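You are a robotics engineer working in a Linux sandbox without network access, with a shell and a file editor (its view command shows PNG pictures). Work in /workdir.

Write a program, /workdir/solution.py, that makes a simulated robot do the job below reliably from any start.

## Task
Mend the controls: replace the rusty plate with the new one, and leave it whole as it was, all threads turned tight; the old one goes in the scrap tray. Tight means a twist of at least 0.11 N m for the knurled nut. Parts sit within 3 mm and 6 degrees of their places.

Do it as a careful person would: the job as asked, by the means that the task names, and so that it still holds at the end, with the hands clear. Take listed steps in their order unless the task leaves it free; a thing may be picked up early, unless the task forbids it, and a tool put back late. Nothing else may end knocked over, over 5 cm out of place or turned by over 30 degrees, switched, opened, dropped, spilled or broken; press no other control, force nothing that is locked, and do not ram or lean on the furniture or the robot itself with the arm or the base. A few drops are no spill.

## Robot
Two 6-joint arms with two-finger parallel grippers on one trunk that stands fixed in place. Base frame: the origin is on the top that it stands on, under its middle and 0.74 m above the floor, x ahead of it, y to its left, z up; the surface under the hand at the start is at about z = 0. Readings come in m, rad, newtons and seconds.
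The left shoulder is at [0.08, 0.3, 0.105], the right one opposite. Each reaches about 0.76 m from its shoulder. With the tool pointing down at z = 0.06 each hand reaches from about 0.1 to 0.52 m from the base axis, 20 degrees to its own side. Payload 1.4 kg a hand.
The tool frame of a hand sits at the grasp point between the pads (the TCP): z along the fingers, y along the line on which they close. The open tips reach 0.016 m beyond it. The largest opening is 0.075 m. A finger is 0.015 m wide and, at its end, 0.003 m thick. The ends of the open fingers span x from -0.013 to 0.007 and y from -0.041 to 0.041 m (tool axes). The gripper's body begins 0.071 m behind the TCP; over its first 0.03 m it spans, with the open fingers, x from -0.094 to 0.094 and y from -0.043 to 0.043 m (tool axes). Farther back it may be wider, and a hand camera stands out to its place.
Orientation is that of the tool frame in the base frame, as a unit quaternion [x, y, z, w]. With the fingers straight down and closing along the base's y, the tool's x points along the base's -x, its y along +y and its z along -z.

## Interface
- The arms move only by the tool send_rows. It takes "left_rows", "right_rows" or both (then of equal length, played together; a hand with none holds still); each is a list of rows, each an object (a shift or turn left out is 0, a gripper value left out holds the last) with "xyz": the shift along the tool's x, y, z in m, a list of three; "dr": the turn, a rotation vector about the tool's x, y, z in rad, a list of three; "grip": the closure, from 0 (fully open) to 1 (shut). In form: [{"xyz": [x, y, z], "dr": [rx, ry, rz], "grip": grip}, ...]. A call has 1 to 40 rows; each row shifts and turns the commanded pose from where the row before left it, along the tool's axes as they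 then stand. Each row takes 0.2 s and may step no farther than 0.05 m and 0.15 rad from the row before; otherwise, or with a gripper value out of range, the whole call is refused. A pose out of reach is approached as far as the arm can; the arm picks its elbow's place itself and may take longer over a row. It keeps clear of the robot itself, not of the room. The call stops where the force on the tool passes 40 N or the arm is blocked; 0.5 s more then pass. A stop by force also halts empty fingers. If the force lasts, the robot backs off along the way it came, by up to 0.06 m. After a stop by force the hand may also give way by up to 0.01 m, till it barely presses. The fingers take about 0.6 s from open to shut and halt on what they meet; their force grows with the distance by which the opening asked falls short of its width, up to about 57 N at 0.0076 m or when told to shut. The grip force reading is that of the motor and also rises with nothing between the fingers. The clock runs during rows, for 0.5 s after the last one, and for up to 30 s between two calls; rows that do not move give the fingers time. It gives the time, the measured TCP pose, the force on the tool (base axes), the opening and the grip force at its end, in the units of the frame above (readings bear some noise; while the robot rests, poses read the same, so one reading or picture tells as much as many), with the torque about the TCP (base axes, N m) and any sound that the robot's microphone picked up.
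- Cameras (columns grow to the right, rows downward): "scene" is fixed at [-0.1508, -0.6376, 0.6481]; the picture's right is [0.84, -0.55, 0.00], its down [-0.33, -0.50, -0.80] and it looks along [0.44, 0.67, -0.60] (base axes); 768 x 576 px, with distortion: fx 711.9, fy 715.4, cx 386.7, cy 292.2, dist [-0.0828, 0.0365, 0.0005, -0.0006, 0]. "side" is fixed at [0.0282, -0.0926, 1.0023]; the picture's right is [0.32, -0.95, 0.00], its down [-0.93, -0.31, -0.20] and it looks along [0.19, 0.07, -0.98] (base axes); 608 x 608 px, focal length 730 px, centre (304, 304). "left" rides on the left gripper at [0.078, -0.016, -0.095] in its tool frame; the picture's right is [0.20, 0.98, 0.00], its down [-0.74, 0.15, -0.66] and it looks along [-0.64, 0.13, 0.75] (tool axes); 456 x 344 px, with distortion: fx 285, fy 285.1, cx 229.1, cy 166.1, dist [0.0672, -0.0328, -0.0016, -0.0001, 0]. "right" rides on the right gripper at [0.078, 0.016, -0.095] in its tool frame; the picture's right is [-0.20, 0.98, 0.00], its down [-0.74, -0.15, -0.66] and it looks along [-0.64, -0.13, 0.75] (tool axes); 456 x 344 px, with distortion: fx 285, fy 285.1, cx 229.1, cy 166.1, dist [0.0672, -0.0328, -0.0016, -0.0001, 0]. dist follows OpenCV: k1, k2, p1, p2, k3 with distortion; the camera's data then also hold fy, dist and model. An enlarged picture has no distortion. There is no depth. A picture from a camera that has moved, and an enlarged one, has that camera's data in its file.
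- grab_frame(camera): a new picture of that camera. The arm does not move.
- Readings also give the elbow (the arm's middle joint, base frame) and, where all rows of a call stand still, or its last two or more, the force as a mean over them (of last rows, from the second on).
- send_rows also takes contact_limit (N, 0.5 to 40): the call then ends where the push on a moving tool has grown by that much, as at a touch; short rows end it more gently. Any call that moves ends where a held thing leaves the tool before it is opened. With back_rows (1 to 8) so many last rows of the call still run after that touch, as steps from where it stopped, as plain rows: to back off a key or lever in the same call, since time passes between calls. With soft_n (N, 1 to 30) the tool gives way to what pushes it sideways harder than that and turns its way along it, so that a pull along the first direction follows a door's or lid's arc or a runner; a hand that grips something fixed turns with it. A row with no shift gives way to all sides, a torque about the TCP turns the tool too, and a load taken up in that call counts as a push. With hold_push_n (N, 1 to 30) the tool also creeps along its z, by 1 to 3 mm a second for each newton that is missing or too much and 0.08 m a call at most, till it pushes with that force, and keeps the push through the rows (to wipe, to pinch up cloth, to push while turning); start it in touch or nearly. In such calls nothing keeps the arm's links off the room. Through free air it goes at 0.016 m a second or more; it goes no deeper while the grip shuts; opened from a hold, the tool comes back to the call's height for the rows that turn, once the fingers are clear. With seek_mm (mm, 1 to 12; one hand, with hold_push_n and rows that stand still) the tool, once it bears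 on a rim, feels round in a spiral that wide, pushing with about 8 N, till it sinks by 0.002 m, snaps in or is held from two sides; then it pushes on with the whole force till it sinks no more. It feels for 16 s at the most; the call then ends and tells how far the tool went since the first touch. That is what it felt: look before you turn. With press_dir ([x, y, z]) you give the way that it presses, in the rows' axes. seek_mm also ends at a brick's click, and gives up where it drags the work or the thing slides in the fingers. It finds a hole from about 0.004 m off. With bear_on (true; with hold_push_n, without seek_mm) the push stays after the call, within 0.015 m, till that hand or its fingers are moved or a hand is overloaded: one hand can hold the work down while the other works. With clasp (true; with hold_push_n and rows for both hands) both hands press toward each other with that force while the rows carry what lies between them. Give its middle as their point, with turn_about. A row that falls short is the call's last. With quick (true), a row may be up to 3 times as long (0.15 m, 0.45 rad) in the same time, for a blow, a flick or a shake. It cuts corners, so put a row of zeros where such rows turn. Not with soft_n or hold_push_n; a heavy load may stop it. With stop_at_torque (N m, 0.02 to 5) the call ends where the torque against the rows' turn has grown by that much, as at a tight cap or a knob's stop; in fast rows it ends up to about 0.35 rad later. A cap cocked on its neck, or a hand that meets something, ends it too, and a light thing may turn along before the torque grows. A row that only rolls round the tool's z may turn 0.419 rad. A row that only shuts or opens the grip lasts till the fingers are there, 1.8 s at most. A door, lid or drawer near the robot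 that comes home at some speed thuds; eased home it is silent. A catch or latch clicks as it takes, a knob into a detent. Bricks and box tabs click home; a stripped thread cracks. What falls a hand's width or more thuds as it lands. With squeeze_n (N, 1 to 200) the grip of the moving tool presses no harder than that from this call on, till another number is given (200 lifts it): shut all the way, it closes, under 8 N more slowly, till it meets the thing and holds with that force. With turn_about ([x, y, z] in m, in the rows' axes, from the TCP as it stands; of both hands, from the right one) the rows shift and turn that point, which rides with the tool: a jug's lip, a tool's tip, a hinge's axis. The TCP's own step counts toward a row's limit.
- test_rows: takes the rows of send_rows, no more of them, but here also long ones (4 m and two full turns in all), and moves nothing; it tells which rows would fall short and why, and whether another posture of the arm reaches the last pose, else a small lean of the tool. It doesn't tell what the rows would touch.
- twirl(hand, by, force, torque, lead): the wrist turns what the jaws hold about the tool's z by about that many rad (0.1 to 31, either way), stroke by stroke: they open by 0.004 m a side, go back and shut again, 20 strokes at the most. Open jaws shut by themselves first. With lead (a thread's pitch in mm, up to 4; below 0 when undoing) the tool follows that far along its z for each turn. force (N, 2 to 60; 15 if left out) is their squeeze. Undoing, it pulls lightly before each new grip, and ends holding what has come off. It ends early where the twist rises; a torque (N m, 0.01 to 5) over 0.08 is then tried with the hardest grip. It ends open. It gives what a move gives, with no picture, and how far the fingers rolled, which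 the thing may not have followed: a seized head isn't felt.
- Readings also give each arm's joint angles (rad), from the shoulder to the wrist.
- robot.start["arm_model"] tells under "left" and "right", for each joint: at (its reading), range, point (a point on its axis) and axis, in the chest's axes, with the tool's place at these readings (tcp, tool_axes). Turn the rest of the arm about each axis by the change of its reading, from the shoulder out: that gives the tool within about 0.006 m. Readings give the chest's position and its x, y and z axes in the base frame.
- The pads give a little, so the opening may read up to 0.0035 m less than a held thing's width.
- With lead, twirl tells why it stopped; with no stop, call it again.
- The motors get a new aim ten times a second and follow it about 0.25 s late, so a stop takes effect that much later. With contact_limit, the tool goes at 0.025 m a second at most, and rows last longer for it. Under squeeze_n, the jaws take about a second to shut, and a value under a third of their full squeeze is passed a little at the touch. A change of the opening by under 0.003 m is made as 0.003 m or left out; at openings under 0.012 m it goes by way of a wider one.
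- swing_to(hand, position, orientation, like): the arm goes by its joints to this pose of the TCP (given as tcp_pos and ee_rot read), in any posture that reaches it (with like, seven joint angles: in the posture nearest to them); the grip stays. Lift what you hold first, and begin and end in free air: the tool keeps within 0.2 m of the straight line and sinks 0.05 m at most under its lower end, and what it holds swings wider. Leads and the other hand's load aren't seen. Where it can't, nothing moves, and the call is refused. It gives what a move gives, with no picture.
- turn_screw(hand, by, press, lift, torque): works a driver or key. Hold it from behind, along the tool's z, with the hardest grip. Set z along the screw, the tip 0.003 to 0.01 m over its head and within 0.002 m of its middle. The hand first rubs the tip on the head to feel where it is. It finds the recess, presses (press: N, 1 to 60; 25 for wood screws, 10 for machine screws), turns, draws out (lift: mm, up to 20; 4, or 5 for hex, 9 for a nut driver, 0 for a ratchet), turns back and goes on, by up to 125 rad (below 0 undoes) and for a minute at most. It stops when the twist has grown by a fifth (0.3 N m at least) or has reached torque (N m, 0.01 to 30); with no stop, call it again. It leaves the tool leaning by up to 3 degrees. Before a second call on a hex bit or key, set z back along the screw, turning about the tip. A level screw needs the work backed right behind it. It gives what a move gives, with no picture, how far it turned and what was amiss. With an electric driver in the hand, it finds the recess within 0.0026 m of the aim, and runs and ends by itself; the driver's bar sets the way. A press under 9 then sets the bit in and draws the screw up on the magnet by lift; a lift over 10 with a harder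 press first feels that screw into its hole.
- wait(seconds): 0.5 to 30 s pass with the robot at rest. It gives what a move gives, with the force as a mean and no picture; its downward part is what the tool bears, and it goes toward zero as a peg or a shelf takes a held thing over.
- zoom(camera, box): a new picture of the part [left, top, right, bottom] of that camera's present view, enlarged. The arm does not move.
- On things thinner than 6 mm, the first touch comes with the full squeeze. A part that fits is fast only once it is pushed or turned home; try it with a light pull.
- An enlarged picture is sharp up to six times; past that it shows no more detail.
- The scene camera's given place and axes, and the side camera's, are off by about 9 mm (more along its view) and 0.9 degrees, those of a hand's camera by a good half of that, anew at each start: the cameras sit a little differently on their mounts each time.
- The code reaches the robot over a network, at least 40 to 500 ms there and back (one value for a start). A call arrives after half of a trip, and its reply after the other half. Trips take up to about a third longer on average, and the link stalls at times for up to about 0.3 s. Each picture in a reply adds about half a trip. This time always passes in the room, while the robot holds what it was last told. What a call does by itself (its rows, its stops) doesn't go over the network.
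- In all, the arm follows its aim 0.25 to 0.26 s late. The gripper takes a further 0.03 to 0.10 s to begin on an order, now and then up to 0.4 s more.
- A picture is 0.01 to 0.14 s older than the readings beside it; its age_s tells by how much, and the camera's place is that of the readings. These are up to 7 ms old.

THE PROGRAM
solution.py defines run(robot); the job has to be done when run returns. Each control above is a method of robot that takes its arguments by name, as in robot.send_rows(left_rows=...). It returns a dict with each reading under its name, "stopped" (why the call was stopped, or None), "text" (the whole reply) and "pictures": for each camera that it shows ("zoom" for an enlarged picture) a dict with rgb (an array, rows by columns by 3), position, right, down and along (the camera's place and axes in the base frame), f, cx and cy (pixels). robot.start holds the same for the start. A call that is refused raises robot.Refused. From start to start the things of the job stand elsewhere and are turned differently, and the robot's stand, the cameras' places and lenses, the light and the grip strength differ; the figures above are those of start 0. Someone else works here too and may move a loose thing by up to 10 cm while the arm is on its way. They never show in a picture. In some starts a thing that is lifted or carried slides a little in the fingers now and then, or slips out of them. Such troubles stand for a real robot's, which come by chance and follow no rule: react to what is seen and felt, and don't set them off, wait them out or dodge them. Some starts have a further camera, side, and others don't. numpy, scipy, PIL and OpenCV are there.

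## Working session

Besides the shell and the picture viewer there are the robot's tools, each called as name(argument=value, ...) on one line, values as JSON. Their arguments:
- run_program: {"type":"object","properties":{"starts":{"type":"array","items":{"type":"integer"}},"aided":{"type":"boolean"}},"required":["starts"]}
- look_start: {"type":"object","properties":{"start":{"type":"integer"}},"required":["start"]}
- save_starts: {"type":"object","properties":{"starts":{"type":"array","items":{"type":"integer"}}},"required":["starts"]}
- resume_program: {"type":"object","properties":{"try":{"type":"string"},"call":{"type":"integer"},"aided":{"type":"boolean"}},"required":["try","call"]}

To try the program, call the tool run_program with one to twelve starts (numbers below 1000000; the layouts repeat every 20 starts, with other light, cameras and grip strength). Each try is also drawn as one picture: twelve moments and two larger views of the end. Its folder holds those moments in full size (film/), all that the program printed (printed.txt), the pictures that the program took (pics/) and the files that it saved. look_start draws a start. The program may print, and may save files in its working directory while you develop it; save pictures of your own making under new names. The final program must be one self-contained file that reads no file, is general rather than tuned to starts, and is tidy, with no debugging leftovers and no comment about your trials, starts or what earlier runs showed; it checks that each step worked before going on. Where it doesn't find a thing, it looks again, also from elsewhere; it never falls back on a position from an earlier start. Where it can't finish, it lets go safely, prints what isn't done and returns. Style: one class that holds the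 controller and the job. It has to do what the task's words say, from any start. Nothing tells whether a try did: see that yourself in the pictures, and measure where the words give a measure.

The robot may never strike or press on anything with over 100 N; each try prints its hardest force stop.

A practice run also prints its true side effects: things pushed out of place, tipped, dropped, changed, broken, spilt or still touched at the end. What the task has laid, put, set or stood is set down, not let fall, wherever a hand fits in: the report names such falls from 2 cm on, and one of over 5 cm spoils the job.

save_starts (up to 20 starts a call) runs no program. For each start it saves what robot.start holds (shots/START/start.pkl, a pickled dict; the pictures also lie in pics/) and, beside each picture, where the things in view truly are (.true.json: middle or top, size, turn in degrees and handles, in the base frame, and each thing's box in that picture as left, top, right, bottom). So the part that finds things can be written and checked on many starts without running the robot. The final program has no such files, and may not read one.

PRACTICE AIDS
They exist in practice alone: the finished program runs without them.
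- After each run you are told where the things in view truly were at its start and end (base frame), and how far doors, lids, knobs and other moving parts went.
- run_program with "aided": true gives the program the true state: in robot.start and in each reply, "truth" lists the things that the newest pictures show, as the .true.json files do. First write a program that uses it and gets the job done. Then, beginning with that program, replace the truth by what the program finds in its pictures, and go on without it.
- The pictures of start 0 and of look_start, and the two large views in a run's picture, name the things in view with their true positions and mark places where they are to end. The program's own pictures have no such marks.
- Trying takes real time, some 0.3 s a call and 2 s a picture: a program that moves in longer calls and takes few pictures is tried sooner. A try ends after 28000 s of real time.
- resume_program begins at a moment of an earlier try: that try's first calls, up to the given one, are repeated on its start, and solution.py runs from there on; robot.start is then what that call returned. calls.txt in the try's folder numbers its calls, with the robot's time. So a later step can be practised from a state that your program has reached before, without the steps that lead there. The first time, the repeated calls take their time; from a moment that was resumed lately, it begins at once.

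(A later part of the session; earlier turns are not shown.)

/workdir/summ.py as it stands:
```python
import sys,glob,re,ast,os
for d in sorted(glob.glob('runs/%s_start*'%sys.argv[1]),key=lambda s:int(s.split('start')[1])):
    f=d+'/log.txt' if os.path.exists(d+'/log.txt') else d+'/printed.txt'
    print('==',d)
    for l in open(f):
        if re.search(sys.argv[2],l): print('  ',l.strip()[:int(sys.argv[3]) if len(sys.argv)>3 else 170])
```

```bash
cd /workdir && python3 summ.py 027 "STEP|AGAIN|TROUBLE|INJECTED|FOUND|FAILED|STOPPED|dragged" 150 | cut -c1-150 | head -230
```

```text
== runs/027_start0
   [13] STEP take_off knob0 L t 18 tcp [  4.   -0.4 132.2] lean [-1.8  4.1] yaw -1.1 F [3.0, -5.9, 2.5] Tz -0.05 w 75.0 0.1
   [31] INJECTED knob R t 48 tcp [ 0.3 48.4 75.2] lean [0. 0.] yaw 59.8 F [-1.0, -2.0, -1.1] Tz -0.03 w 26.9 0.1
   [43] STEP take_off knob1 R t 62 tcp [80.5 47.5 38.5] lean [-0.6 -0.6] yaw 49.7 F [-3.8, -5.6, -1.7] Tz 0.03 w 37.9 0.0
   [61] STEP take_off knob2 R t 86 tcp [78.6 -2.4 39.9] lean [ 0.1 -1.2] yaw 44.9 F [1.4, 1.2, -1.0] Tz 0.01 w 37.9 0.0
   [74] INJECTED knob R t 103 tcp [ 58.9 -48.9  97.3] lean [0.7 1. ] yaw 41.5 F [-1.9, -1.6, -1.1] Tz 0.0 w 26.6 0.0
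   [75] TROUBLE slipped knob R t 105 tcp [ 59.  -48.6  97.3] lean [0.7 0.9] yaw 41.5 F [-2.2, -1.7, -1.0] Tz 0.0 w 0.0 39.9
   [75] AGAIN take_off 0 R t 105 tcp [ 59.  -48.6  97.3] lean [0.7 0.9] yaw 41.5 F [-2.2, -1.7, -1.0] Tz 0.0 w 0.0 39.9
   [84] FOUND after 9 calls knob [193. -31.   9.] tilt 90 yaw 179 | true ([193.0, -31.0, 10.0], 90, -87.0)
   [91] AGAIN take_off 1 R t 129 tcp [189.8 -32.   17.5] lean [28.6 -0.2] yaw -0.4 F [1.0, 1.0, 1.0] Tz 0.01 w 37.8 0.1
   [100] FOUND after 9 calls knob [193. -31.   9.] tilt 90 yaw 179 | true ([193.0, -31.0, 10.0], 90, -87.0)
   [106] AGAIN take_off 2 R t 155 tcp [189.6 -34.5  16.8] lean [28.6 -0.3] yaw -0.7 F [2.8, 2.5, 2.6] Tz -0.02 w 37.8 0.1
   [115] FOUND after 9 calls knob [196. -30.   9.] tilt 90 yaw -1 | true ([193.0, -31.0, 10.0], 90, -87.0)
   [131] AGAIN take_off 3 R t 194 tcp [197.  -37.2  33.4] lean [-2.7 -1.5] yaw -0.8 F [-12.8, -6.4, -2.3] Tz 0.03 w 18.0 42.1
   [148] FOUND after 9 calls knob [ 93. -56.   9.] tilt 90 yaw -131 | true ([94.0, -55.0, 9.0], 90, -41.0)
   [159] AGAIN take_off 4 R t 237 tcp [ 90.2 -59.9  33.6] lean [19.8 22.4] yaw 48.8 F [0.5, 0.1, -2.4] Tz 0.03 w 17.9 44.6
   [179] STOPPED send_rows: stopped in row 4 (right hand): the force on the tool passed its limit at 40 N (the readings are from after the stop); the 
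   [244] FOUND after 75 calls knob [79. 50. 20.] tilt 141 yaw 79 | true ([80.0, 54.0, 9.0], 0, -99.0)
   [248] dragged R t 364 tcp [70.5 76.3 43.7] lean [0.1 0.4] yaw 49.9 F [-3.7, -4.5, -1.2] Tz 0.02 w 0.0 35.4
   [249] AGAIN take_off 5 R t 366 tcp [72.4 75.4 75.5] lean [0.2 0.4] yaw 49.8 F [4.9, 8.8, 2.5] Tz 0.07 w 0.0 34.9
   [258] FOUND after 9 calls knob [80. 46. 23.] tilt 141 yaw 89 | true ([80.0, 54.0, 9.0], 0, -99.0)
   [261] AGAIN take_off 6 R t 385 tcp [80.3 46.6 64.2] lean [ 0.  -6.4] yaw 89.3 F [0.1, 0.4, 0.4] Tz 0.06 w 38.0 0.1
   [270] FOUND after 9 calls knob [79. 49. 21.] tilt 141 yaw 79 | true ([80.0, 54.0, 9.0], 0, -99.0)
   [275] dragged R t 412 tcp [57.9 69.6 45.9] lean [0.3 0.3] yaw 49.6 F [-0.1, -1.4, -0.2] Tz -0.02 w 0.0 27.5
   [276] AGAIN take_off 7 R t 414 tcp [58.7 69.4 74.8] lean [0.4 0.5] yaw 49.6 F [0.9, 1.0, 0.4] Tz 0.0 w 0.0 27.5
   [285] FOUND after 9 calls knob [79. 48. 24.] tilt 141 yaw 89 | true ([80.0, 54.0, 9.0], 0, -99.0)
   [288] AGAIN take_off 8 R t 432 tcp [79.1 50.2 67.6] lean [ 0.3 -4.2] yaw 89.1 F [0.1, 1.1, 0.9] Tz 0.01 w 38.2 0.0
   [297] FOUND after 9 calls knob [79. 48. 23.] tilt 141 yaw 69 | true ([80.0, 54.0, 9.0], 0, -99.0)
   [300] AGAIN take_off 9 R t 453 tcp [79.1 50.  65. ] lean [-1.  -3.8] yaw 69.7 F [1.9, 2.8, 2.5] Tz 0.0 w 38.0 0.1
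   [309] FOUND after 9 calls knob [79. 47. 25.] tilt 141 yaw 89 | true ([80.0, 54.0, 9.0], 0, -99.0)
   [312] AGAIN take_off 10 R t 472 tcp [80.4 46.9 70.4] lean [ 0.7 -3.9] yaw 89.0 F [2.4, 4.4, 3.1] Tz 0.04 w 37.4 0.1
   [321] FOUND after 9 calls knob [79. 47. 24.] tilt 141 yaw 89 | true ([80.0, 54.0, 9.0], 0, -99.0)
   [324] AGAIN take_off 11 R t 492 tcp [80. 48. 71.] lean [ 0.4 -4.3] yaw 88.9 F [2.4, 4.9, 2.8] Tz -0.01 w 37.8 0.0
   FAILED 324 Unfinished('no try with a knob worked')
   [324] FAILED R t 492 tcp [80. 48. 71.] lean [ 0.4 -4.3] yaw 88.9 F [2.4, 4.9, 2.8] Tz -0.01 w 37.8 0.0
== runs/027_start2
   [13] STEP take_off knob0 L t 17 tcp [ -8.5  10.2 135.3] lean [-2.1  0.5] yaw -2.4 F [-1.4, 2.4, -0.3] Tz -0.07 w 75.0 0.1
   [36] INJECTED knob L t 46 tcp [79.3 47.  16.4] lean [-0.3  0.2] yaw -32.2 F [1.3, -0.6, 3.0] Tz 0.01 w 26.9 0.2
   [40] STEP take_off knob1 L t 50 tcp [78.8 52.  36.3] lean [-0.4  1. ] yaw -32.2 F [1.8, -0.2, -1.7] Tz 0.01 w 37.7 0.0
   [59] STEP take_off knob2 L t 73 tcp [78.9  1.5 37.6] lean [-0.4  1. ] yaw -38.9 F [0.5, 1.1, -2.7] Tz 0.0 w 37.7 0.0
   [78] STEP take_off nut0 L t 96 tcp [ 79.4 -44.9  39.3] lean [0. 1.] yaw -44.1 F [-0.4, 0.6, -1.5] Tz -0.02 w 37.7 0.0
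   [114] INJECTED nut L t 202 tcp [-24.   49.3  94.4] lean [0.1 0.1] yaw 33.9 F [-1.9, 1.0, -0.7] Tz 0.05 w 23.7 0.2
   [115] TROUBLE slipped nut L t 203 tcp [-23.   48.6  95.2] lean [ 0.1 -0. ] yaw 33.6 F [-0.5, 0.4, 0.8] Tz 0.03 w 0.0 40.1
   [115] AGAIN take_off 0 L t 203 tcp [-23.   48.6  95.2] lean [ 0.1 -0. ] yaw 33.6 F [-0.5, 0.4, 0.8] Tz 0.03 w 0.0 40.1
   [124] FOUND after 9 calls nut [-14.  49.  48.] tilt 0 yaw -2 | true ([-13.0, 51.0, 47.0], 0, 123.0)
   [132] AGAIN take_off 1 L t 229 tcp [-17.1  51.2  79.6] lean [-0.5  0.7] yaw -21.2 F [-0.1, 1.0, -1.6] Tz 0.0 w 14.7 33.0
   [141] STEP take_off nut1 L t 240 tcp [-78.4  52.2  40.8] lean [0.  1.1] yaw -53.9 F [0.4, 1.4, -1.1] Tz -0.03 w 29.9 0.0
   [181] INJECTED nut L t 352 tcp [-78.2   0.5  94.2] lean [-0.4  0.1] yaw -59.4 F [-0.9, 0.3, -0.1] Tz -0.01 w 23.7 0.1
   [182] TROUBLE slipped nut L t 354 tcp [-78.4   0.4  94.3] lean [-0.4 -0. ] yaw -59.8 F [-0.2, -0.3, 0.3] Tz -0.01 w 0.0 37.5
   [182] AGAIN take_off 0 L t 354 tcp [-78.4   0.4  94.3] lean [-0.4 -0. ] yaw -59.8 F [-0.2, -0.3, 0.3] Tz -0.01 w 0.0 37.5
   [191] FOUND after 9 calls nut [-79.  -1.   3.] tilt 0 yaw -2 | true ([-79.0, -2.0, 3.0], 0, 11.0)
   [191] STEP take_off nut2 L t 366 tcp [-77.8  -3.4  94.8] lean [ 0.4 -0.2] yaw -14.4 F [-1.8, 1.0, -1.6] Tz -0.06 w 75.0 0.1
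   [228] INJECTED nut L t 475 tcp [-62.2 -46.1  95.8] lean [ 0.3 -0.4] yaw -37.0 F [-0.1, -0.1, -0.1] Tz 0.05 w 23.7 0.0
   [229] TROUBLE slipped nut L t 477 tcp [-62.5 -46.1  95.8] lean [ 0.2 -0.3] yaw -37.1 F [1.4, -0.3, 0.7] Tz -0.02 w 0.0 42.3
   [229] AGAIN take_off 0 L t 477 tcp [-62.5 -46.1  95.8] lean [ 0.2 -0.3] yaw -37.1 F [1.4, -0.3, 0.7] Tz -0.02 w 0.0 42.3
   [238] FOUND after 9 calls nut [-56. -45.   3.] tilt 0 yaw -2 | true ([-54.0, -45.0, 3.0], 0, 51.0)
   [251] AGAIN take_off 1 L t 507 tcp [-59.2 -38.9  25.3] lean [14.2  4.2] yaw 7.5 F [-2.3, 1.7, -0.6] Tz 0.0 w 14.5 32.7
   [262] STEP scrap rust1 L t 521 tcp [-82.3 -45.4  26.9] lean [  4.  -12.7] yaw -64.6 F [0.0, 1.1, -0.7] Tz -0.02 w 29.7 0.1
   [273] FOUND after 2 calls tray [   9. -251.   14.] tilt 0 yaw -1 | true ([15.0, -247.0, 14.0], 0, -91.0)
   [286] INJECTED rusty plate R t 559 tcp [ 1.4  0.9 63.5] lean [1.  2.8] yaw 89.9 F [0.8, 1.8, 0.1] Tz 0.02 w 42.3 0.2
   [287] TROUBLE slipped rusty plate R t 562 tcp [ 0.3  0.7 65.5] lean [0.8 3. ] yaw 89.9 F [2.7, 2.7, 1.3] Tz 0.0 w 8.7 39.7
   [287] AGAIN scrap 0 R t 562 tcp [ 0.3  0.7 65.5] lean [0.8 3. ] yaw 89.9 F [2.7, 2.7, 1.3] Tz 0.0 w 8.7 39.7
   [291] FOUND after 4 calls rusty plate [ 1. -1. 43.] tilt 1 yaw -0 | true ([0.0, -1.0, 43.0], 0, -90.0)
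   [294] FOUND after 2 calls tray [  13. -252.   14.] tilt 0 yaw -1 | true ([15.0, -247.0, 14.0], 0, -91.0)
   [315] AGAIN scrap 1 R t 601 tcp [  11.4 -241.    45.9] lean [-1.   4.7] yaw 89.4 F [1.0, -1.1, -3.8] Tz 0.08 w 52.4 0.1
   [319] FOUND after 4 calls rusty plate [  15. -244.    5.] tilt 2 yaw -1 | true ([18.0, -238.0, 5.0], 0, -91.0)
   [320] STEP fit_plate new 1 R t 607 tcp [  -8.9 -250.5  133.1] lean [-0.6  0.2] yaw 26.8 F [-2.2, 0.3, -2.8] Tz 0.04 w 75.0 0.0
   [325] FOUND after 4 calls new plate [  8. 247.  19.] tilt 1 yaw 168 | true ([9.0, 249.0, 20.0], 0, -102.0)
   [359] STEP fit_nut nut0 L t 658 tcp [-0.8  0.8 77.8] lean [0.3 0.1] yaw -90.1 F [-0.2, -0.6, -1.7] Tz -0.02 w 52.4 0.0
   [369] INJECTED nut L t 673 tcp [-81.3  49.4  89. ] lean [-0.5  0.3] yaw -52.6 F [0.1, 0.1, -1.2] Tz -0.03 w 23.7 0.1
   [370] TROUBLE slipped nut L t 675 tcp [-81.9  49.7  90.8] lean [-0.8  0.3] yaw -52.8 F [-0.2, 0.1, -0.9] Tz 0.01 w 0.0 16.7
   [370] AGAIN fit_nut 0 L t 675 tcp [-81.9  49.7  90.8] lean [-0.8  0.3] yaw -52.8 F [-0.2, 0.1, -0.9] Tz 0.01 w 0.0 16.7
   [379] FOUND after 9 calls nut [-82.  49.   3.] tilt 0 yaw -2 | true ([-81.0, 49.0, 3.0], 0, 87.0)
   [442] STEP fit_nut nut1 L t 829 tcp [-0.1 49.  84.3] lean [ 0.2 -0.1] yaw -67.1 F [0.1, -1.2, -3.0] Tz 0.03 w 29.4 0.1
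   [502] STEP fit_nut nut2 L t 966 tcp [ 1.3  2.7 87.1] lean [ 0.2 -0.1] yaw -74.2 F [-2.8, 3.1, -3.6] Tz -0.02 w 29.7 0.1
   [524] INJECTED nut L t 994 tcp [  0.4 -47.7  68.1] lean [-0.7  1.4] yaw -52.4 F [-0.8, -0.9, 0.8] Tz -0.02 w 23.7 0.2
   [563] AGAIN fit_nut 0 L t 1079 tcp [  3.1 -50.7  82.9] lean [-0.5  0.6] yaw -52.7 F [-2.8, 3.7, -3.5] Tz 0.0 w 14.5 32.6
   [572] STOPPED send_rows: stopped in row 1 (left hand): the force on the tool passed its limit at 40 N (the readings are from after the stop); the c
   [635] STEP retighten nut0 L t 1242 tcp [  0.5 -46.4  86. ] lean [-0.6  0.1] yaw -79.7 F [-1.4, 1.8, -2.1] Tz -0.04 w 30.4 0.0
   [656] STEP retighten nut1 L t 1272 tcp [-0.3 46.1 87.1] lean [-0.5  0.1] yaw -69.1 F [-2.7, 3.9, -2.7] Tz -0.08 w 29.7 0.0
   [676] STEP retighten nut2 L t 1299 tcp [ 1.4  0.5 86.6] lean [-0.6 -0.1] yaw -75.4 F [0.2, 0.6, -2.5] Tz -0.04 w 29.7 0.0
   [695] STEP fit_knob knob0 L t 1326 tcp [  2.7 -48.6  86.1] lean [-0.5  0.5] yaw -80.4 F [-3.6, 5.7, -2.8] Tz -0.03 w 29.4 0.1
   [712] INJECTED knob L t 1348 tcp [-0.6 48.5 59.7] lean [-0.7  0.4] yaw -40.3 F [0.4, -0.4, 1.3] Tz 0.02 w 26.7 0.0
   [719] STEP fit_knob knob1 L t 1356 tcp [ 0.1 48.8 87.6] lean [0.  0.5] yaw -40.6 F [-1.4, 1.3, -1.9] Tz -0.01 w 37.7 0.1
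   [741] INJECTED knob L t 1383 tcp [ 1.7 -1.3 71.4] lean [ 1.  -0.8] yaw -47.2 F [-0.1, -0.4, 0.3] Tz -0.02 w 26.9 0.0
   [748] STEP fit_knob knob2 L t 1390 tcp [ 1.5 -1.6 92.7] lean [ 0.5 -0.2] yaw -47.2 F [-1.3, 0.1, -1.4] Tz 0.01 w 37.7 0.1
== runs/027_start5
   [13] STEP take_off knob0 L t 16 tcp [-24.1  12.4 135.1] lean [ 4.  -1.9] yaw -3.8 F [-5.5, 4.6, -4.5] Tz -0.05 w 75.0 0.2
   [33] INJECTED knob L t 40 tcp [35.6 49.9 92.8] lean [-0.3  0.5] yaw -42.9 F [-1.9, 1.5, -0.5] Tz 0.03 w 26.7 0.0
   [34] TROUBLE slipped knob L t 41 tcp [35.9 49.6 92.2] lean [-0.4  0.5] yaw -43.0 F [-0.6, -0.9, -0.1] Tz 0.03 w 0.0 36.0
   [34] AGAIN take_off 0 L t 41 tcp [35.9 49.6 92.2] lean [-0.4  0.5] yaw -43.0 F [-0.6, -0.9, -0.1] Tz 0.03 w 0.0 36.0
   [292] FOUND after 258 calls knob [-187.  -16.    9.] tilt 90 yaw -44 | true ([-187.0, -21.0, 10.0], 90, -137.0)
   [305] AGAIN take_off 1 L t 365 tcp [-183.5  -16.8   22.3] lean [-17.6  17.5] yaw -44.0 F [-1.9, 5.6, 2.9] Tz 0.09 w 18.0 43.1
   [324] FOUND after 9 calls knob [73. 53. 10.] tilt 0 yaw -3 | true ([73.0, 56.0, 9.0], 0, 131.0)
   [324] STEP take_off knob1 L t 392 tcp [73.6 58.5 71.2] lean [-0.9  1.9] yaw 7.7 F [7.2, -4.3, 1.5] Tz -0.01 w 75.0 0.2
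   [346] STEP take_off knob2 L t 421 tcp [75.3  3.1 39.1] lean [-0.5  1. ] yaw -44.1 F [0.5, 0.8, -1.6] Tz -0.04 w 37.8 0.1
   [365] STEP take_off nut2 R t 450 tcp [ 80.1 -44.4  41.7] lean [-0.4 -0.1] yaw 42.6 F [-0.4, -1.1, -0.6] Tz -0.01 w 37.8 0.0
   [416] STEP take_off nut1 R t 572 tcp [-77.1 -49.1  39.1] lean [ 0.1 -0.6] yaw 61.1 F [-0.9, -2.5, -1.9] Tz -0.02 w 29.7 0.0
   [460] INJECTED nut L t 691 tcp [-43.2   1.9  96.9] lean [ 0.  -0.1] yaw -10.9 F [-1.4, 1.6, -1.3] Tz 0.03 w 23.7 0.0
   [461] TROUBLE slipped nut L t 693 tcp [-43.3   1.9  96.9] lean [ 0.1 -0.1] yaw -11.3 F [0.4, -1.4, 0.3] Tz 0.04 w 0.0 43.3
   [461] AGAIN take_off 0 L t 693 tcp [-43.3   1.9  96.9] lean [ 0.1 -0.1] yaw -11.3 F [0.4, -1.4, 0.3] Tz 0.04 w 0.0 43.3
   [470] FOUND after 9 calls nut [-56.   5.   3.] tilt 0 yaw -3 | true ([-55.0, 4.0, 3.0], 180, 101.0)
   [484] AGAIN take_off 1 L t 724 tcp [-59.2   2.7  31.2] lean [14.   2.1] yaw 6.0 F [-0.3, 1.7, -3.9] Tz -0.03 w 14.7 32.9
   [493] STEP take_off nut0 L t 736 tcp [-75.7   5.   35.3] lean [  6.8 -11.5] yaw -65.0 F [-0.2, 1.6, -1.4] Tz 0.01 w 29.7 0.0
   [532] INJECTED nut L t 846 tcp [-78.8  50.   93.9] lean [0.  0.2] yaw -60.9 F [1.9, -1.4, -0.1] Tz 0.02 w 23.4 0.0
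   [533] TROUBLE slipped nut L t 847 tcp [-79.   50.1  93.9] lean [-0.1  0.2] yaw -61.1 F [0.3, 0.4, -0.3] Tz 0.02 w 0.0 43.2
   [533] AGAIN take_off 0 L t 847 tcp [-79.   50.1  93.9] lean [-0.1  0.2] yaw -61.1 F [0.3, 0.4, -0.3] Tz 0.02 w 0.0 43.2
   [542] FOUND after 9 calls nut [-81.  65.   3.] tilt 0 yaw -3 | true ([-81.0, 64.0, 3.0], 0, 20.0)
   [542] STEP scrap rust1 L t 859 tcp [-80.6  64.8  95.2] lean [-0.2 -0.1] yaw -14.0 F [1.2, -1.3, 1.1] Tz -0.07 w 75.0 0.2
   [547] FOUND after 4 calls tray [ -38. -275.   14.] tilt 0 yaw 15 | true ([-27.0, -273.0, 14.0], 0, -75.0)
   [562] INJECTED rusty plate R t 889 tcp [ 1.9 -0.4 84.1] lean [ 0.4 -0.3] yaw 90.1 F [-1.1, -2.2, -0.7] Tz -0.02 w 42.3 0.1
   [563] TROUBLE slipped rusty plate R t 891 tcp [ 1.9 -0.9 82.9] lean [ 0.5 -0.4] yaw 90.3 F [0.5, 2.1, 0.8] Tz 0.02 w 0.0 3.7
   [563] AGAIN scrap 0 R t 891 tcp [ 1.9 -0.9 82.9] lean [ 0.5 -0.4] yaw 90.3 F [0.5, 2.1, 0.8] Tz 0.02 w 0.0 3.7
   [567] FOUND after 4 calls rusty plate [ 1. -1. 42.] tilt 2 yaw 0 | true ([0.0, 0.0, 43.0], 0, -90.0)
   [572] FOUND after 4 calls tray [ -31. -276.   14.] tilt 0 yaw 15 | true ([-27.0, -273.0, 14.0], 0, -75.0)
   [575] AGAIN scrap 1 R t 911 tcp [ 1.7 -2.9 87.8] lean [0.6 0.6] yaw 90.2 F [1.3, 1.9, 2.5] Tz -0.04 w 51.9 0.2
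   [579] FOUND after 4 calls rusty plate [ 0. -0. 44.] tilt 2 yaw -1 | true ([0.0, 0.0, 43.0], 0, -90.0)
   [584] FOUND after 4 calls tray [ -30. -277.   14.] tilt 0 yaw 15 | true ([-27.0, -273.0, 14.0], 0, -75.0)
   [587] AGAIN scrap 2 R t 931 tcp [ 0.2 -2.7 90.5] lean [ 0.2 -1.7] yaw 89.2 F [1.0, 1.8, 0.6] Tz 0.01 w 51.9 0.1
   [603] FOUND after 16 calls rusty plate [ 2.  2. 39.] tilt 4 yaw 2 | true ([0.0, 0.0, 43.0], 0, -90.0)
   [608] FOUND after 4 calls tray [ -30. -277.   14.] tilt 0 yaw 15 | true ([-27.0, -273.0, 14.0], 0, -75.0)
   [611] AGAIN scrap 3 R t 981 tcp [ 4.  -0.9 82.5] lean [0.1 2.8] yaw 91.8 F [3.5, 5.3, 2.9] Tz 0.01 w 51.9 0.1
   [615] FOUND after 4 calls rusty plate [-0. -0. 43.] tilt 2 yaw -1 | true ([0.0, 0.0, 43.0], 0, -90.0)
   [618] FOUND after 2 calls tray [ -30. -275.   14.] tilt 0 yaw 14 | true ([-27.0, -273.0, 14.0], 0, -75.0)
   [621] AGAIN scrap 4 R t 997 tcp [-1.5  1.4 88.6] lean [ 0.1 -1.8] yaw 89.2 F [0.5, -0.4, 1.5] Tz 0.0 w 51.9 0.0
   [625] FOUND after 4 calls rusty plate [ 0.  0. 44.] tilt 2 yaw -1 | true ([0.0, 0.0, 43.0], 0, -90.0)
   [628] FOUND after 2 calls tray [ -30. -275.   14.] tilt 0 yaw 15 | true ([-27.0, -273.0, 14.0], 0, -75.0)
   [631] AGAIN scrap 5 R t 1013 tcp [-0.8 -1.  88. ] lean [-0.  -1.9] yaw 89.0 F [-4.9, -6.7, -1.7] Tz -0.08 w 51.6 0.1
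   [635] FOUND after 4 calls rusty plate [ 1. -0. 43.] tilt 1 yaw -0 | true ([0.0, 0.0, 43.0], 0, -90.0)
   [638] FOUND after 2 calls tray [ -30. -275.   14.] tilt 0 yaw 15 | true ([-27.0, -273.0, 14.0], 0, -75.0)
   [641] AGAIN scrap 6 R t 1029 tcp [-1.4 -0.7 88.7] lean [-0.1  0.4] yaw 89.8 F [-0.2, -1.6, 1.0] Tz -0.06 w 51.6 0.1
   [689] FOUND after 48 calls rusty plate [-2.  2. 42.] tilt 2 yaw 2 | true ([0.0, 0.0, 43.0], 0, -90.0)
   [693] AGAIN scrap 7 R t 1142 tcp [-3.5  1.1 87.6] lean [0.1 2.2] yaw 92.6 F [-0.6, 0.9, 1.5] Tz -0.04 w 52.5 0.0
   [697] FOUND after 4 calls rusty plate [-0. -0. 45.] tilt 2 yaw -1 | true ([0.0, 0.0, 43.0], 0, -90.0)
   [702] FOUND after 4 calls tray [ -28. -277.   14.] tilt 0 yaw 15 | true ([-27.0, -273.0, 14.0], 0, -75.0)
   [705] AGAIN scrap 8 R t 1162 tcp [ 1.1 -0.  90.3] lean [ 0.2 -1.6] yaw 89.5 F [3.1, 4.0, 1.7] Tz 0.03 w 52.2 0.0
   [709] FOUND after 4 calls rusty plate [ 1. -1. 41.] tilt 3 yaw 0 | true ([0.0, 0.0, 43.0], 0, -90.0)
   [712] FOUND after 2 calls tray [ -31. -276.   14.] tilt 0 yaw 15 | true ([-27.0, -273.0, 14.0], 0, -75.0)
   [715] AGAIN scrap 9 R t 1178 tcp [ 3.1  0.8 85.6] lean [0.1 0.6] yaw 90.0 F [2.7, 3.2, 2.7] Tz -0.03 w 51.9 0.1
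   [719] FOUND after 4 calls rusty plate [ 1. -1. 44.] tilt 1 yaw -0 | true ([0.0, 0.0, 43.0], 0, -90.0)
   [724] FOUND after 4 calls tray [ -30. -277.   14.] tilt 0 yaw 15 | true ([-27.0, -273.0, 14.0], 0, -75.0)
   [727] AGAIN scrap 10 R t 1198 tcp [ 1.5 -1.4 89.6] lean [0.2 0.6] yaw 89.6 F [0.5, 0.5, 2.3] Tz 0.05 w 52.2 0.0
   [765] FOUND after 38 calls rusty plate [ 0.  0. 47.] tilt 3 yaw -0 | true ([0.0, 0.0, 43.0], 0, -90.0)
   [770] FOUND after 4 calls tray [ -30. -277.   14.] tilt 0 yaw 15 | true ([-27.0, -273.0, 14.0], 0, -75.0)
   [773] AGAIN scrap 11 R t 1297 tcp [ 0.2 -2.2 89.9] lean [-0.   0.3] yaw 90.0 F [2.5, 2.3, 2.3] Tz 0.02 w 51.9 0.1
   FAILED 773 Unfinished('no try with a rusty plate worked')
   [773] FAILED R t 1297 tcp [ 0.2 -2.2 89.9] lean [-0.   0.3] yaw 90.0 F [2.5, 2.3, 2.3] Tz 0.02 w 51.9 0.1
== runs/027_start19
   [13] STEP take_off knob0 L t 14 tcp [  3.    0.2 133.8] lean [-1.9  2. ] yaw -2.9 F [-1.9, 2.9, -0.5] Tz -0.1 w 75.0 0.0
   [34] INJECTED knob L t 35 tcp [38.8 48.8 96.4] lean [ 0.3 -0.3] yaw -51.6 F [-2.5, 2.1, -0.5] Tz 0.0 w 26.9 0.1
   [35] TROUBLE slipped knob L t 37 tcp [38.9 48.7 96.6] lean [ 0.3 -0.2] yaw -51.6 F [-0.5, 0.3, 0.0] Tz 0.04 w 0.0 0.1
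   [35] AGAIN take_off 0 L t 37 tcp [38.9 48.7 96.6] lean [ 0.3 -0.2] yaw -51.6 F [-0.5, 0.3, 0.0] Tz 0.04 w 0.0 0.1
   [44] FOUND after 9 calls knob [-0. 47. 64.] tilt 0 yaw -3 | true ([0.0, 48.0, 63.0], 0, -90.0)
   [53] AGAIN take_off 1 L t 59 tcp [-2.3 49.6 90.2] lean [-0.1  0.8] yaw -58.0 F [-0.2, 0.3, -2.1] Tz 0.01 w 17.9 41.2
   [62] STEP take_off knob1 L t 68 tcp [77.5 50.9 42. ] lean [-0.1  1.3] yaw -46.7 F [-2.8, 3.6, -1.6] Tz -0.05 w 38.1 0.0
   [85] STEP take_off knob2 L t 91 tcp [76.6  0.6 41.2] lean [-0.7  0.7] yaw -51.1 F [0.0, -0.3, -1.6] Tz -0.01 w 37.8 0.1
   [107] INJECTED knob R t 119 tcp [ -0.8 -48.1  76.1] lean [-0.4 -0.4] yaw 54.4 F [0.0, 0.4, -0.5] Tz -0.03 w 26.9 0.0
   [119] STEP take_off nut2 R t 130 tcp [ 81.3 -48.9  34.7] lean [-1.1 -0.9] yaw 44.8 F [4.6, 6.5, -0.2] Tz -0.01 w 37.8 0.2
   [169] STEP take_off nut1 R t 245 tcp [-78.2 -48.6  43.7] lean [ 0.2 -0.4] yaw 67.3 F [1.2, -0.7, -0.3] Tz 0.01 w 29.7 0.1
   [215] INJECTED nut L t 359 tcp [-32.4   2.7  96.3] lean [-0.2 -0.1] yaw -0.8 F [-0.6, 1.2, -0.6] Tz 0.01 w 23.8 0.0
   [216] TROUBLE slipped nut L t 360 tcp [-32.2   2.6  96.2] lean [-0.1 -0.1] yaw -1.1 F [-0.4, 1.6, -0.3] Tz -0.04 w 0.0 17.7
   [216] AGAIN take_off 0 L t 360 tcp [-32.2   2.6  96.2] lean [-0.1 -0.1] yaw -1.1 F [-0.4, 1.6, -0.3] Tz -0.04 w 0.0 17.7
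   [232] FOUND after 16 calls nut [-81.   5.   3.] tilt 0 yaw -3 | true ([-80.0, 4.0, 3.0], 180, 86.0)
   [232] STEP take_off nut0 L t 380 tcp [-80.8   2.5  93.9] lean [0.1 0. ] yaw -30.8 F [-1.3, 3.7, -1.3] Tz -0.03 w 74.8 0.0
   [274] STEP scrap rust1 L t 488 tcp [-75.8  47.1  43.7] lean [ 0.4 -0.1] yaw -73.4 F [-0.2, 1.4, -0.7] Tz -0.02 w 29.7 0.1
   [279] FOUND after 4 calls tray [  18. -264.   14.] tilt 0 yaw 164 | true ([26.0, -265.0, 14.0], 0, -106.0)
   [289] INJECTED rusty plate R t 512 tcp [  4.2 -96.8  93.5] lean [-0.2 -1.5] yaw 85.1 F [1.6, 1.6, 1.1] Tz 0.0 w 42.3 0.1
   [290] TROUBLE slipped rusty plate R t 514 tcp [  4.  -97.1  93.3] lean [ 0.  -1.3] yaw 85.0 F [0.4, 0.2, 0.3] Tz 0.02 w 0.0 3.3
   [290] AGAIN scrap 0 R t 514 tcp [  4.  -97.1  93.3] lean [ 0.  -1.3] yaw 85.0 F [0.4, 0.2, 0.3] Tz 0.02 w 0.0 3.3
   [294] FOUND after 4 calls rusty plate [-12. -93.  30.] tilt 20 yaw 164 | true ([-11.0, -91.0, 29.0], 21, -106.0)
   [318] AGAIN scrap 1 R t 545 tcp [  26.5 -257.8   47.9] lean [-2.   2.5] yaw 75.4 F [-0.5, -0.3, -1.4] Tz 0.06 w 52.4 0.1
   [322] FOUND after 4 calls rusty plate [  28. -257.    5.] tilt 1 yaw 165 | true ([31.0, -253.0, 5.0], 0, -105.0)
   [323] STEP fit_plate new 1 R t 550 tcp [   2.7 -262.2  133.2] lean [-0.7 -0.3] yaw 14.4 F [-0.7, -0.2, -0.8] Tz 0.06 w 75.0 0.1
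   [328] FOUND after 4 calls new plate [ 21. 226.  20.] tilt 1 yaw 173 | true ([20.0, 226.0, 20.0], 0, -97.0)
   [340] INJECTED new plate L t 575 tcp [ 6.8 70.5 93.6] lean [-0.4  0.7] yaw -92.2 F [-0.9, 2.2, -1.1] Tz -0.03 w 42.3 0.0
   [341] TROUBLE slipped new plate L t 577 tcp [ 6.6 70.  93.4] lean [-0.5  0.8] yaw -91.7 F [-0.8, 0.3, 0.4] Tz -0.04 w 0.0 0.2
   [341] AGAIN fit_plate 0 L t 577 tcp [ 6.6 70.  93.4] lean [-0.5  0.8] yaw -91.7 F [-0.8, 0.3, 0.4] Tz -0.04 w 0.0 0.2
   [345] FOUND after 4 calls new plate [ 10. 123.  38.] tilt 22 yaw -0 | true ([8.0, 122.0, 37.0], 21, -90.0)
   [379] STEP fit_nut nut0 L t 614 tcp [-2.8  1.8 80.6] lean [6.8 0.1] yaw -90.1 F [-0.4, -0.5, -1.1] Tz -0.02 w 51.8 0.2
   [437] STEP fit_nut nut1 L t 741 tcp [ 0.2 48.7 88.6] lean [-0.2 -0.2] yaw -83.7 F [1.9, -2.5, -0.1] Tz -0.11 w 29.7 0.0
   [447] INJECTED nut L t 754 tcp [-0.  -0.7 89.1] lean [-0.   0.1] yaw -62.1 F [-0.7, 0.6, 0.5] Tz 0.0 w 23.5 0.0
   [448] TROUBLE slipped nut L t 755 tcp [-0.1 -0.9 87.5] lean [-0.1  0.2] yaw -62.1 F [-1.8, 2.2, -0.6] Tz -0.04 w 0.0 0.0
   [448] AGAIN fit_nut 0 L t 755 tcp [-0.1 -0.9 87.5] lean [-0.1  0.2] yaw -62.1 F [-1.8, 2.2, -0.6] Tz -0.04 w 0.0 0.0
   [457] FOUND after 9 calls nut [-30.   1.  31.] tilt 0 yaw -3 | true ([-30.0, 1.0, 30.0], 180, 99.0)
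   [470] AGAIN fit_nut 1 L t 781 tcp [-31.1  -1.9  50.1] lean [0.5 1.3] yaw 0.2 F [-2.9, 3.8, -0.1] Tz 0.04 w 14.6 31.8
   [557] AGAIN fit_nut 2 L t 984 tcp [ 1.4  0.1 86.8] lean [-0.5  0.1] yaw -169.6 F [0.1, 0.0, -2.1] Tz -0.01 w 29.7 0.1
   [678] AGAIN fit_nut 3 L t 1284 tcp [-0.9  0.2 86.1] lean [-0.1 -0.1] yaw -169.9 F [-0.3, 2.0, -1.2] Tz -0.07 w 29.7 0.1
   [715] STOPPED send_rows: stopped in row 8 (left hand): the held thing left the tool; the commanded pose is now the measured one
   [715] TROUBLE slipped nut L t 1386 tcp [-26.1   2.6  95.4] lean [-0.1 -0.2] yaw 6.4 F [1.9, -1.2, 0.5] Tz 0.06 w 0.0 46.5
   [715] AGAIN fit_nut 4 L t 1386 tcp [-26.1   2.6  95.4] lean [-0.1 -0.2] yaw 6.4 F [1.9, -1.2, 0.5] Tz 0.06 w 0.0 46.5
   [727] FOUND after 12 calls nut [-77.  24.   3.] tilt 0 yaw -3 | true ([-77.0, 23.0, 3.0], 0, 139.0)
   [791] STEP fit_nut nut2 L t 1533 tcp [-0.4  1.6 87.2] lean [-0.4  0.3] yaw -89.3 F [-0.3, 0.5, -1.4] Tz 0.01 w 29.7 0.1
   [809] INJECTED nut R t 1558 tcp [  0.1 -48.8  74.7] lean [-0.8 -0.9] yaw 54.7 F [0.4, 0.9, 0.8] Tz -0.02 w 23.8 0.1
   [810] TROUBLE slipped nut R t 1560 tcp [ -1.  -48.7  74.2] lean [-1. -1.] yaw 54.7 F [-0.7, -1.4, 0.7] Tz -0.01 w 5.6 36.9
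   [810] AGAIN fit_nut 0 R t 1560 tcp [ -1.  -48.7  74.2] lean [-1. -1.] yaw 54.7 F [-0.7, -1.4, 0.7] Tz -0.01 w 5.6 36.9
   [819] FOUND after 9 calls nut [ -0. -46.  53.] tilt 0 yaw -3 | true ([0.0, -48.0, 52.0], 0, 17.0)
   [828] AGAIN fit_nut 1 R t 1583 tcp [ -0.6 -48.9  81.8] lean [-1. -1.] yaw 55.1 F [0.1, -1.0, -0.8] Tz -0.01 w 14.6 36.0
   [902] STEP retighten nut2 R t 1730 tcp [ -3.5 -50.3  85.7] lean [ 0.1 -1.1] yaw 27.9 F [0.1, -0.6, -1.1] Tz -0.03 w 30.5 0.1
   [922] STEP retighten nut1 R t 1754 tcp [ -2.8 -49.6  88.9] lean [ 0.  -0.5] yaw 27.3 F [-0.7, 0.1, -0.9] Tz 0.0 w 30.5 0.2
   [941] STEP retighten nut0 L t 1782 tcp [ 0.5 -0.4 83.3] lean [-0.2 -0.2] yaw -89.2 F [-0.6, 0.7, -1.7] Tz -0.02 w 30.5 0.0
   [961] STEP fit_knob knob0 L t 1806 tcp [-1.2 49.9 87.2] lean [0.2 0.1] yaw -84.5 F [-0.1, 1.5, -1.6] Tz -0.01 w 30.5 0.2
   [983] INJECTED knob L t 1829 tcp [-0.  48.  65.8] lean [ 0.5 -0.6] yaw -57.6 F [-0.2, 0.1, 0.8] Tz 0.0 w 26.9 0.1
   [990] STEP fit_knob knob1 L t 1836 tcp [-1.5 50.5 88.7] lean [-0.4  0.7] yaw -57.8 F [-4.7, 3.8, -2.7] Tz 0.07 w 38.1 0.1
   [1009] INJECTED knob L t 1856 tcp [ 0.1 -0.6 79.4] lean [-0.   0.3] yaw -62.2 F [0.3, 0.2, 0.2] Tz 0.0 w 26.9 0.1
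   [1017] STEP fit_knob knob2 L t 1864 tcp [-1.4  1.3 94.7] lean [0. 0.] yaw -62.4 F [-0.5, -0.2, -2.8] Tz 0.04 w 37.8 0.0
```

```bash
cd /workdir && grep -n -v "fit jig" runs/027_start19/log.txt | awk -F: '$1>0' | sed -n '/STEP fit_nut nut1/,/STEP fit_nut nut2/p' | cut -c1-190 | grep -v settled | head -90
```

```text
243:[437] STEP fit_nut nut1 L t 741 tcp [ 0.2 48.7 88.6] lean [-0.2 -0.2] yaw -83.7 F [1.9, -2.5, -0.1] Tz -0.11 w 29.7 0.0
244:   [440] fit nut share 0.96 n 77 sigma [0.22 0.34 0.63] at [-81.93   3.82   0.32]
245:   [442] fit nut share 0.95 n 100 sigma [0.23 0.35 0.51] at [-81.97   4.16   0.78]
246:[443] taking L t 747 tcp [-81.6   3.1  17.1] lean [-0.1 -0.3] yaw -75.1 F [-0.8, 0.6, 1.4] Tz 0.03 w 29.7 0.0
247:[444] took L t 749 tcp [-82.3   3.2  17.1] lean [-0.  -0.2] yaw -75.2 F [0.1, 1.9, 0.8] Tz 0.01 w 14.6 31.2
248:[447] INJECTED nut L t 754 tcp [-0.  -0.7 89.1] lean [-0.   0.1] yaw -62.1 F [-0.7, 0.6, 0.5] Tz 0.0 w 23.5 0.0
249:CHECKPOINT slipped_nut_448 call 448 t 755.2 real 637
250:[448] TROUBLE slipped nut L t 755 tcp [-0.1 -0.9 87.5] lean [-0.1  0.2] yaw -62.1 F [-1.8, 2.2, -0.6] Tz -0.04 w 0.0 0.0
251:   NEWLY [('knurled nut', [0.203, 0.031, 0.03], 99.0, 180)]
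252:[448] AGAIN fit_nut 0 L t 755 tcp [-0.1 -0.9 87.5] lean [-0.1  0.2] yaw -62.1 F [-1.8, 2.2, -0.6] Tz -0.04 w 0.0 0.0
253:   [453] fit nut share 0.88 n 92 sigma [0.18 0.3  0.76] at [-30.16   1.22  27.83]
254:   [455] fit nut share 0.91 n 92 sigma [0.09 0.35 0.63] at [-30.21   0.65  27.97]
255:   [457] fit nut share 0.89 n 91 sigma [0.36 0.09 0.64] at [-30.42   0.99  28.43]
256:[457] FOUND after 9 calls nut [-30.   1.  31.] tilt 0 yaw -3 | true ([-30.0, 1.0, 30.0], 180, 99.0)
257:   [460] fit nut share 0.88 n 71 sigma [0.4  0.15 0.64] at [-31.23   0.12  28.39]
258:   [462] fit nut share 0.76 n 79 sigma [0.46 0.17 0.61] at [-31.47   0.13  28.16]
259:[468] taking L t 778 tcp [-32.5  -0.3  46.3] lean [-0.4 -0. ] yaw 0.1 F [-1.9, 4.0, 14.8] Tz 0.02 w 29.4 0.1
260:[469] took L t 780 tcp [-33.6  -2.4  45. ] lean [-0.4 -0.1] yaw 0.0 F [-1.8, 0.4, 14.0] Tz -0.02 w 14.6 31.6
261:[470] AGAIN fit_nut 1 L t 781 tcp [-31.1  -1.9  50.1] lean [0.5 1.3] yaw 0.2 F [-2.9, 3.8, -0.1] Tz 0.04 w 14.6 31.8
262:   [471] fit held share 0.87 n 58 sigma [0.78 0.32 1.05] at [-29.02  -1.86  32.88]
263:[473] bare: shown 1.00 odd 0.000 light -0.20 L t 785 tcp [-72.7  -1.9  70.2] lean [1.4 2.9] yaw -74.7 F [0.6, 2.9, -0.7] Tz 0.09 w 14.6 32.0
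264:[478] setting down L t 791 tcp [-73.8   2.   17.6] lean [ 1.4 -0. ] yaw -75.5 F [0.8, 1.3, 17.5] Tz -0.07 w 14.6 32.4
265:   [481] fit nut share 0.97 n 64 sigma [0.33 0.5  0.73] at [-72.66  -0.62   0.75]
266:   [484] fit nut share 0.94 n 65 sigma [0.29 0.42 0.67] at [-71.46  -0.03   0.97]
267:   [488] fit nut share 0.92 n 97 sigma [0.23 0.34 0.51] at [-71.51  -0.46   1.01]
268:[489] taking L t 801 tcp [-71.1   0.1  17.4] lean [ 0.3 -0.4] yaw -74.4 F [0.5, -1.2, 2.6] Tz 0.02 w 29.7 0.1
269:[490] took L t 802 tcp [-72.    0.1  17.1] lean [ 0.1 -0.2] yaw -74.3 F [0.4, -0.8, 2.1] Tz 0.01 w 14.6 31.7
270:   [494] fit held share 0.88 n 59 sigma [0.67 0.27 0.89] at [-0.06 -0.36 72.2 ]
271:[502] down 63 [0. 0.] foot 61.8 L t 814 tcp [ 0.9 -0.2 77.6] lean [-0.6  1.2] yaw -61.9 F [0.5, 0.0, 0.4] Tz 0.0 w 14.6 31.7
272:[507] down 51 [0. 0.] foot 48.4 L t 818 tcp [ 0.1 -0.4 64.3] lean [-0.6  1.2] yaw -61.9 F [-1.1, 0.2, 1.1] Tz 0.02 w 14.6 32.5
273:[508] started L t 822 tcp [ 1.3 -0.  59.7] lean [0.6 0.5] yaw -170.5 F [-0.1, 0.7, 0.2] Tz 0.06 w 14.6 31.4
275:[511] rolled L t 831 tcp [ 0.4  0.  63.4] lean [-0.1 -0.8] yaw -170.0 F [1.6, -4.7, 3.1] Tz 0.08 w 14.6 38.2
277:[513] rolled L t 838 tcp [ 0.3 -0.6 62.9] lean [ 0.2 -0.7] yaw -169.8 F [1.9, -4.3, 3.9] Tz 0.08 w 14.6 38.1
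279:[515] rolled L t 846 tcp [ 0.2 -0.2 62.9] lean [-0.1 -0.7] yaw -170.1 F [1.5, -5.8, 1.9] Tz 0.07 w 14.6 38.1
281:[518] rolled L t 855 tcp [ 0.9  0.3 62.8] lean [-0.  -0.4] yaw -169.9 F [1.5, -4.6, 0.6] Tz 0.03 w 14.8 35.8
283:[520] rolled L t 863 tcp [-0.1  0.4 62.3] lean [-0.2 -0.3] yaw -170.3 F [1.8, -5.8, 1.0] Tz 0.05 w 14.8 37.7
285:[523] rolled L t 871 tcp [ 1.  -0.1 61.8] lean [ 0.1 -0.2] yaw -169.8 F [0.1, -0.1, -1.4] Tz 0.07 w 14.6 35.0
287:[525] rolled L t 879 tcp [ 0.6 -0.2 61.2] lean [ 0.2 -0.1] yaw -169.8 F [1.3, -4.3, 0.6] Tz 0.07 w 14.6 37.0
289:[527] rolled L t 887 tcp [-0.4 -1.2 61.2] lean [ 0.2 -0.3] yaw -169.9 F [2.7, -4.1, 2.3] Tz 0.05 w 14.8 36.6
291:[529] rolled L t 895 tcp [ 0.2 -0.4 60.7] lean [ 0.3 -0.5] yaw -170.0 F [2.4, -5.5, 1.2] Tz 0.05 w 14.6 38.7
293:[531] rolled L t 902 tcp [ 0.5 -0.3 61. ] lean [-0.  -0.4] yaw -169.9 F [0.5, -2.9, 0.6] Tz 0.05 w 14.6 31.1
295:[533] rolled L t 910 tcp [ 0.7 -0.2 61.3] lean [-0.3 -0.4] yaw -170.1 F [1.1, -1.4, 0.0] Tz 0.04 w 14.8 36.8
297:[535] rolled L t 918 tcp [ 0.3 -0.8 61.5] lean [ 0.2 -0.3] yaw -170.3 F [1.8, -4.9, 2.0] Tz 0.03 w 14.6 38.9
299:[539] rolled L t 927 tcp [ 0.1 -0.9 60.1] lean [0.1 0. ] yaw -169.8 F [-0.8, 1.7, -0.1] Tz 0.03 w 14.6 35.8
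301:[541] rolled L t 935 tcp [ 1.1 -0.6 59.8] lean [0.2 0. ] yaw -169.8 F [1.2, -4.8, 2.5] Tz 0.06 w 14.8 36.7
303:[543] rolled L t 943 tcp [ 2.2  0.1 59.8] lean [0.  0.2] yaw -169.7 F [0.0, -2.2, 1.4] Tz 0.03 w 14.8 36.1
305:[545] rolled L t 950 tcp [ 2.1 -0.2 60. ] lean [0.2 0. ] yaw -169.5 F [1.6, -2.0, 1.5] Tz 0.04 w 14.6 37.8
307:[547] rolled L t 958 tcp [ 1.1 -0.1 60. ] lean [-0.1 -0. ] yaw -169.6 F [0.0, 0.1, 1.2] Tz 0.06 w 14.6 36.3
309:[549] rolled L t 966 tcp [ 0.6 -0.5 59.9] lean [0.1 0. ] yaw -169.8 F [1.7, -3.7, 0.8] Tz 0.04 w 14.8 36.8
311:[551] rolled L t 974 tcp [ 1.8  0.  59.9] lean [-0.3  0.1] yaw -169.7 F [1.2, -4.1, 2.1] Tz 0.1 w 14.6 36.3
313:[553] rolled L t 981 tcp [-0.  -0.6 60. ] lean [-0.3 -0. ] yaw -169.7 F [1.4, -3.0, 1.4] Tz 0.05 w 14.6 36.1
315:   [557] fit nut share 0.40 n 48 sigma [0.7  0.37 1.08] at [-0.62 -0.5  42.32]
316:[557] AGAIN fit_nut 2 L t 984 tcp [ 1.4  0.1 86.8] lean [-0.5  0.1] yaw -169.6 F [0.1, 0.0, -2.1] Tz -0.01 w 29.7 0.1
318:[565] rolled L t 999 tcp [ 0.1  0.2 60.4] lean [0.2 0.2] yaw 46.5 F [-0.5, 1.4, 0.1] Tz -0.07 w 14.3 60.1
320:[568] rolled L t 1008 tcp [ 0.6  0.4 60.5] lean [ 0.3 -0. ] yaw 46.2 F [-0.7, 1.7, 0.0] Tz -0.09 w 14.6 31.6
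322:[572] rolled L t 1017 tcp [-0.8 -1.5 60.4] lean [-0.5 -0.3] yaw 46.4 F [-0.6, 1.0, 0.1] Tz -0.05 w 14.6 37.9
324:[575] rolled L t 1026 tcp [ 0.6 -0.7 60.7] lean [-0.1 -0.3] yaw 45.7 F [2.9, -3.1, 2.1] Tz -0.06 w 14.8 38.5
326:[578] rolled L t 1034 tcp [ 1.2 -0.9 61.1] lean [0.  0.2] yaw 46.1 F [-0.8, 0.1, -0.4] Tz -0.07 w 14.8 35.6
328:[580] rolled L t 1042 tcp [-0.1 -1.2 61.2] lean [-0.   0.1] yaw 46.1 F [2.4, -3.1, 1.8] Tz -0.04 w 14.6 37.1
330:[583] rolled L t 1050 tcp [ 0.5  0.1 63.1] lean [ 0.3 -0.4] yaw 46.2 F [4.1, -3.5, 1.1] Tz -0.1 w 14.6 39.5
332:[585] rolled L t 1058 tcp [ 0.1 -0.5 62.8] lean [ 0.2 -0.2] yaw 46.3 F [2.9, -3.2, 2.6] Tz -0.05 w 14.6 37.9
334:[587] rolled L t 1066 tcp [ 0.4 -1.  63.8] lean [ 0.1 -0.1] yaw 46.0 F [0.2, -1.8, 0.3] Tz -0.08 w 14.8 37.3
336:[589] rolled L t 1074 tcp [ 1.3 -0.3 64. ] lean [ 0.1 -0.1] yaw 46.1 F [3.5, -3.9, 0.5] Tz -0.02 w 14.6 39.8
338:[592] rolled L t 1082 tcp [-0.4 -0.9 64.3] lean [ 0.4 -0.1] yaw 46.1 F [2.5, -3.0, 0.4] Tz -0.06 w 14.6 37.8
339:[593] pulled L t 1084 tcp [-1.5  0.5 73.4] lean [0.1 0.2] yaw 46.4 F [0.2, 0.3, -0.7] Tz -0.01 w 14.6 37.6
340:   [595] fit held share 0.60 n 49 sigma [1.1  0.21 1.4 ] at [-2.84 -2.86 76.46]
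341:[597] bare: shown 1.00 odd 0.000 light -0.08 L t 1090 tcp [-78.7   0.4  93.4] lean [-0.3  0. ] yaw -74.9 F [1.9, -4.5, 1.5] Tz 0.05 w 14.6 38.2
342:[602] setting down L t 1096 tcp [-78.2  -0.7  19.4] lean [ 0.  -0.2] yaw -75.3 F [-0.8, 2.4, 8.8] Tz -0.05 w 14.6 38.4
343:   [605] fit nut share 0.95 n 76 sigma [0.24 0.35 0.59] at [-78.85   0.72   0.48]
344:   [608] fit nut share 0.95 n 76 sigma [0.23 0.33 0.59] at [-78.24   0.42   0.71]
345:   [612] fit nut share 0.94 n 99 sigma [0.22 0.32 0.51] at [-79.48   0.28   0.97]
346:[614] taking L t 1107 tcp [-79.    0.2  17.5] lean [ 0.2 -0.3] yaw -75.5 F [0.8, 3.7, 0.5] Tz -0.09 w 29.7 0.0
347:[615] took L t 1108 tcp [-80.4   0.2  17.1] lean [-0.   0.2] yaw -75.3 F [-0.3, 2.4, 0.7] Tz -0.05 w 14.6 31.1
348:   [619] fit held share 0.95 n 63 sigma [0.62 0.24 0.84] at [-2.2   0.46 70.03]
349:[627] down 63 [0. 0.] foot 60.6 L t 1120 tcp [ 0.3 -1.3 76.5] lean [-0.5  1. ] yaw -62.1 F [-1.2, 1.9, 0.7] Tz -0.06 w 14.6 31.1
350:[630] down 51 [0. 0.] foot 48.6 L t 1122 tcp [-0.3 -0.6 64.6] lean [-0.7  1. ] yaw -62.0 F [1.1, -0.4, 1.3] Tz -0.01 w 14.6 31.9
351:[631] started L t 1126 tcp [ 0.4 -0.3 60.2] lean [-0.2  0.8] yaw -169.9 F [0.2, -3.2, 1.1] Tz 0.08 w 14.6 31.5
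353:[633] rolled L t 1134 tcp [-0.  -0.7 61.8] lean [-0.4 -0.3] yaw -170.1 F [-0.7, 0.1, 0.5] Tz 0.05 w 14.6 38.2
355:[636] rolled L t 1142 tcp [-0.  -0.5 61.8] lean [-0.3 -0.2] yaw -169.8 F [-0.4, 2.1, 0.4] Tz 0.05 w 14.8 37.8
357:[638] rolled L t 1150 tcp [-0.8 -0.1 63.2] lean [-0.4 -0.1] yaw -170.0 F [-0.7, -2.1, 2.0] Tz 0.03 w 14.6 38.0
359:[640] rolled L t 1158 tcp [-1.1 -0.6 62.2] lean [-0.7 -0.2] yaw -170.0 F [1.2, -4.6, 0.5] Tz 0.03 w 14.6 39.3
361:[642] rolled L t 1165 tcp [-1.  -0.2 62.4] lean [-0.7 -0.2] yaw -170.0 F [0.0, -2.9, 1.9] Tz 0.06 w 14.6 37.8
363:[644] rolled L t 1173 tcp [-0.3 -0.6 62.6] lean [-0.6 -0. ] yaw -169.9 F [-0.5, -2.1, 0.5] Tz 0.01 w 14.8 36.3
365:[646] rolled L t 1181 tcp [-0.3 -0.3 62.7] lean [-0.4 -0.5] yaw -170.0 F [0.8, -4.9, 1.0] Tz 0.05 w 14.8 35.3
367:[649] rolled L t 1189 tcp [-0.9 -0.8 61. ] lean [-0.  -0.3] yaw -169.7 F [1.0, -2.3, 0.8] Tz 0.06 w 14.6 38.4
369:[651] rolled L t 1197 tcp [-1.  -0.3 60.6] lean [ 0.2 -0.3] yaw -170.0 F [1.1, -3.2, 1.0] Tz 0.06 w 14.6 37.7
371:[653] rolled L t 1205 tcp [-1.2 -0.  61.1] lean [ 0.1 -0.3] yaw -170.5 F [2.7, -5.2, 1.3] Tz 0.07 w 14.8 36.3
373:[656] rolled L t 1213 tcp [-0.6 -0.6 60.7] lean [-0.4 -0.4] yaw -169.8 F [-0.1, 0.9, 1.0] Tz 0.07 w 14.8 37.4
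375:[658] rolled L t 1221 tcp [-0.3 -0.3 60.3] lean [-0.3 -0.5] yaw -170.0 F [-0.4, -4.0, 4.3] Tz 0.06 w 14.6 38.7
377:[660] rolled L t 1228 tcp [-1.3 -0.8 60.7] lean [-0.7 -0.2] yaw -170.0 F [1.0, -2.3, 0.7] Tz 0.06 w 14.8 36.4
```

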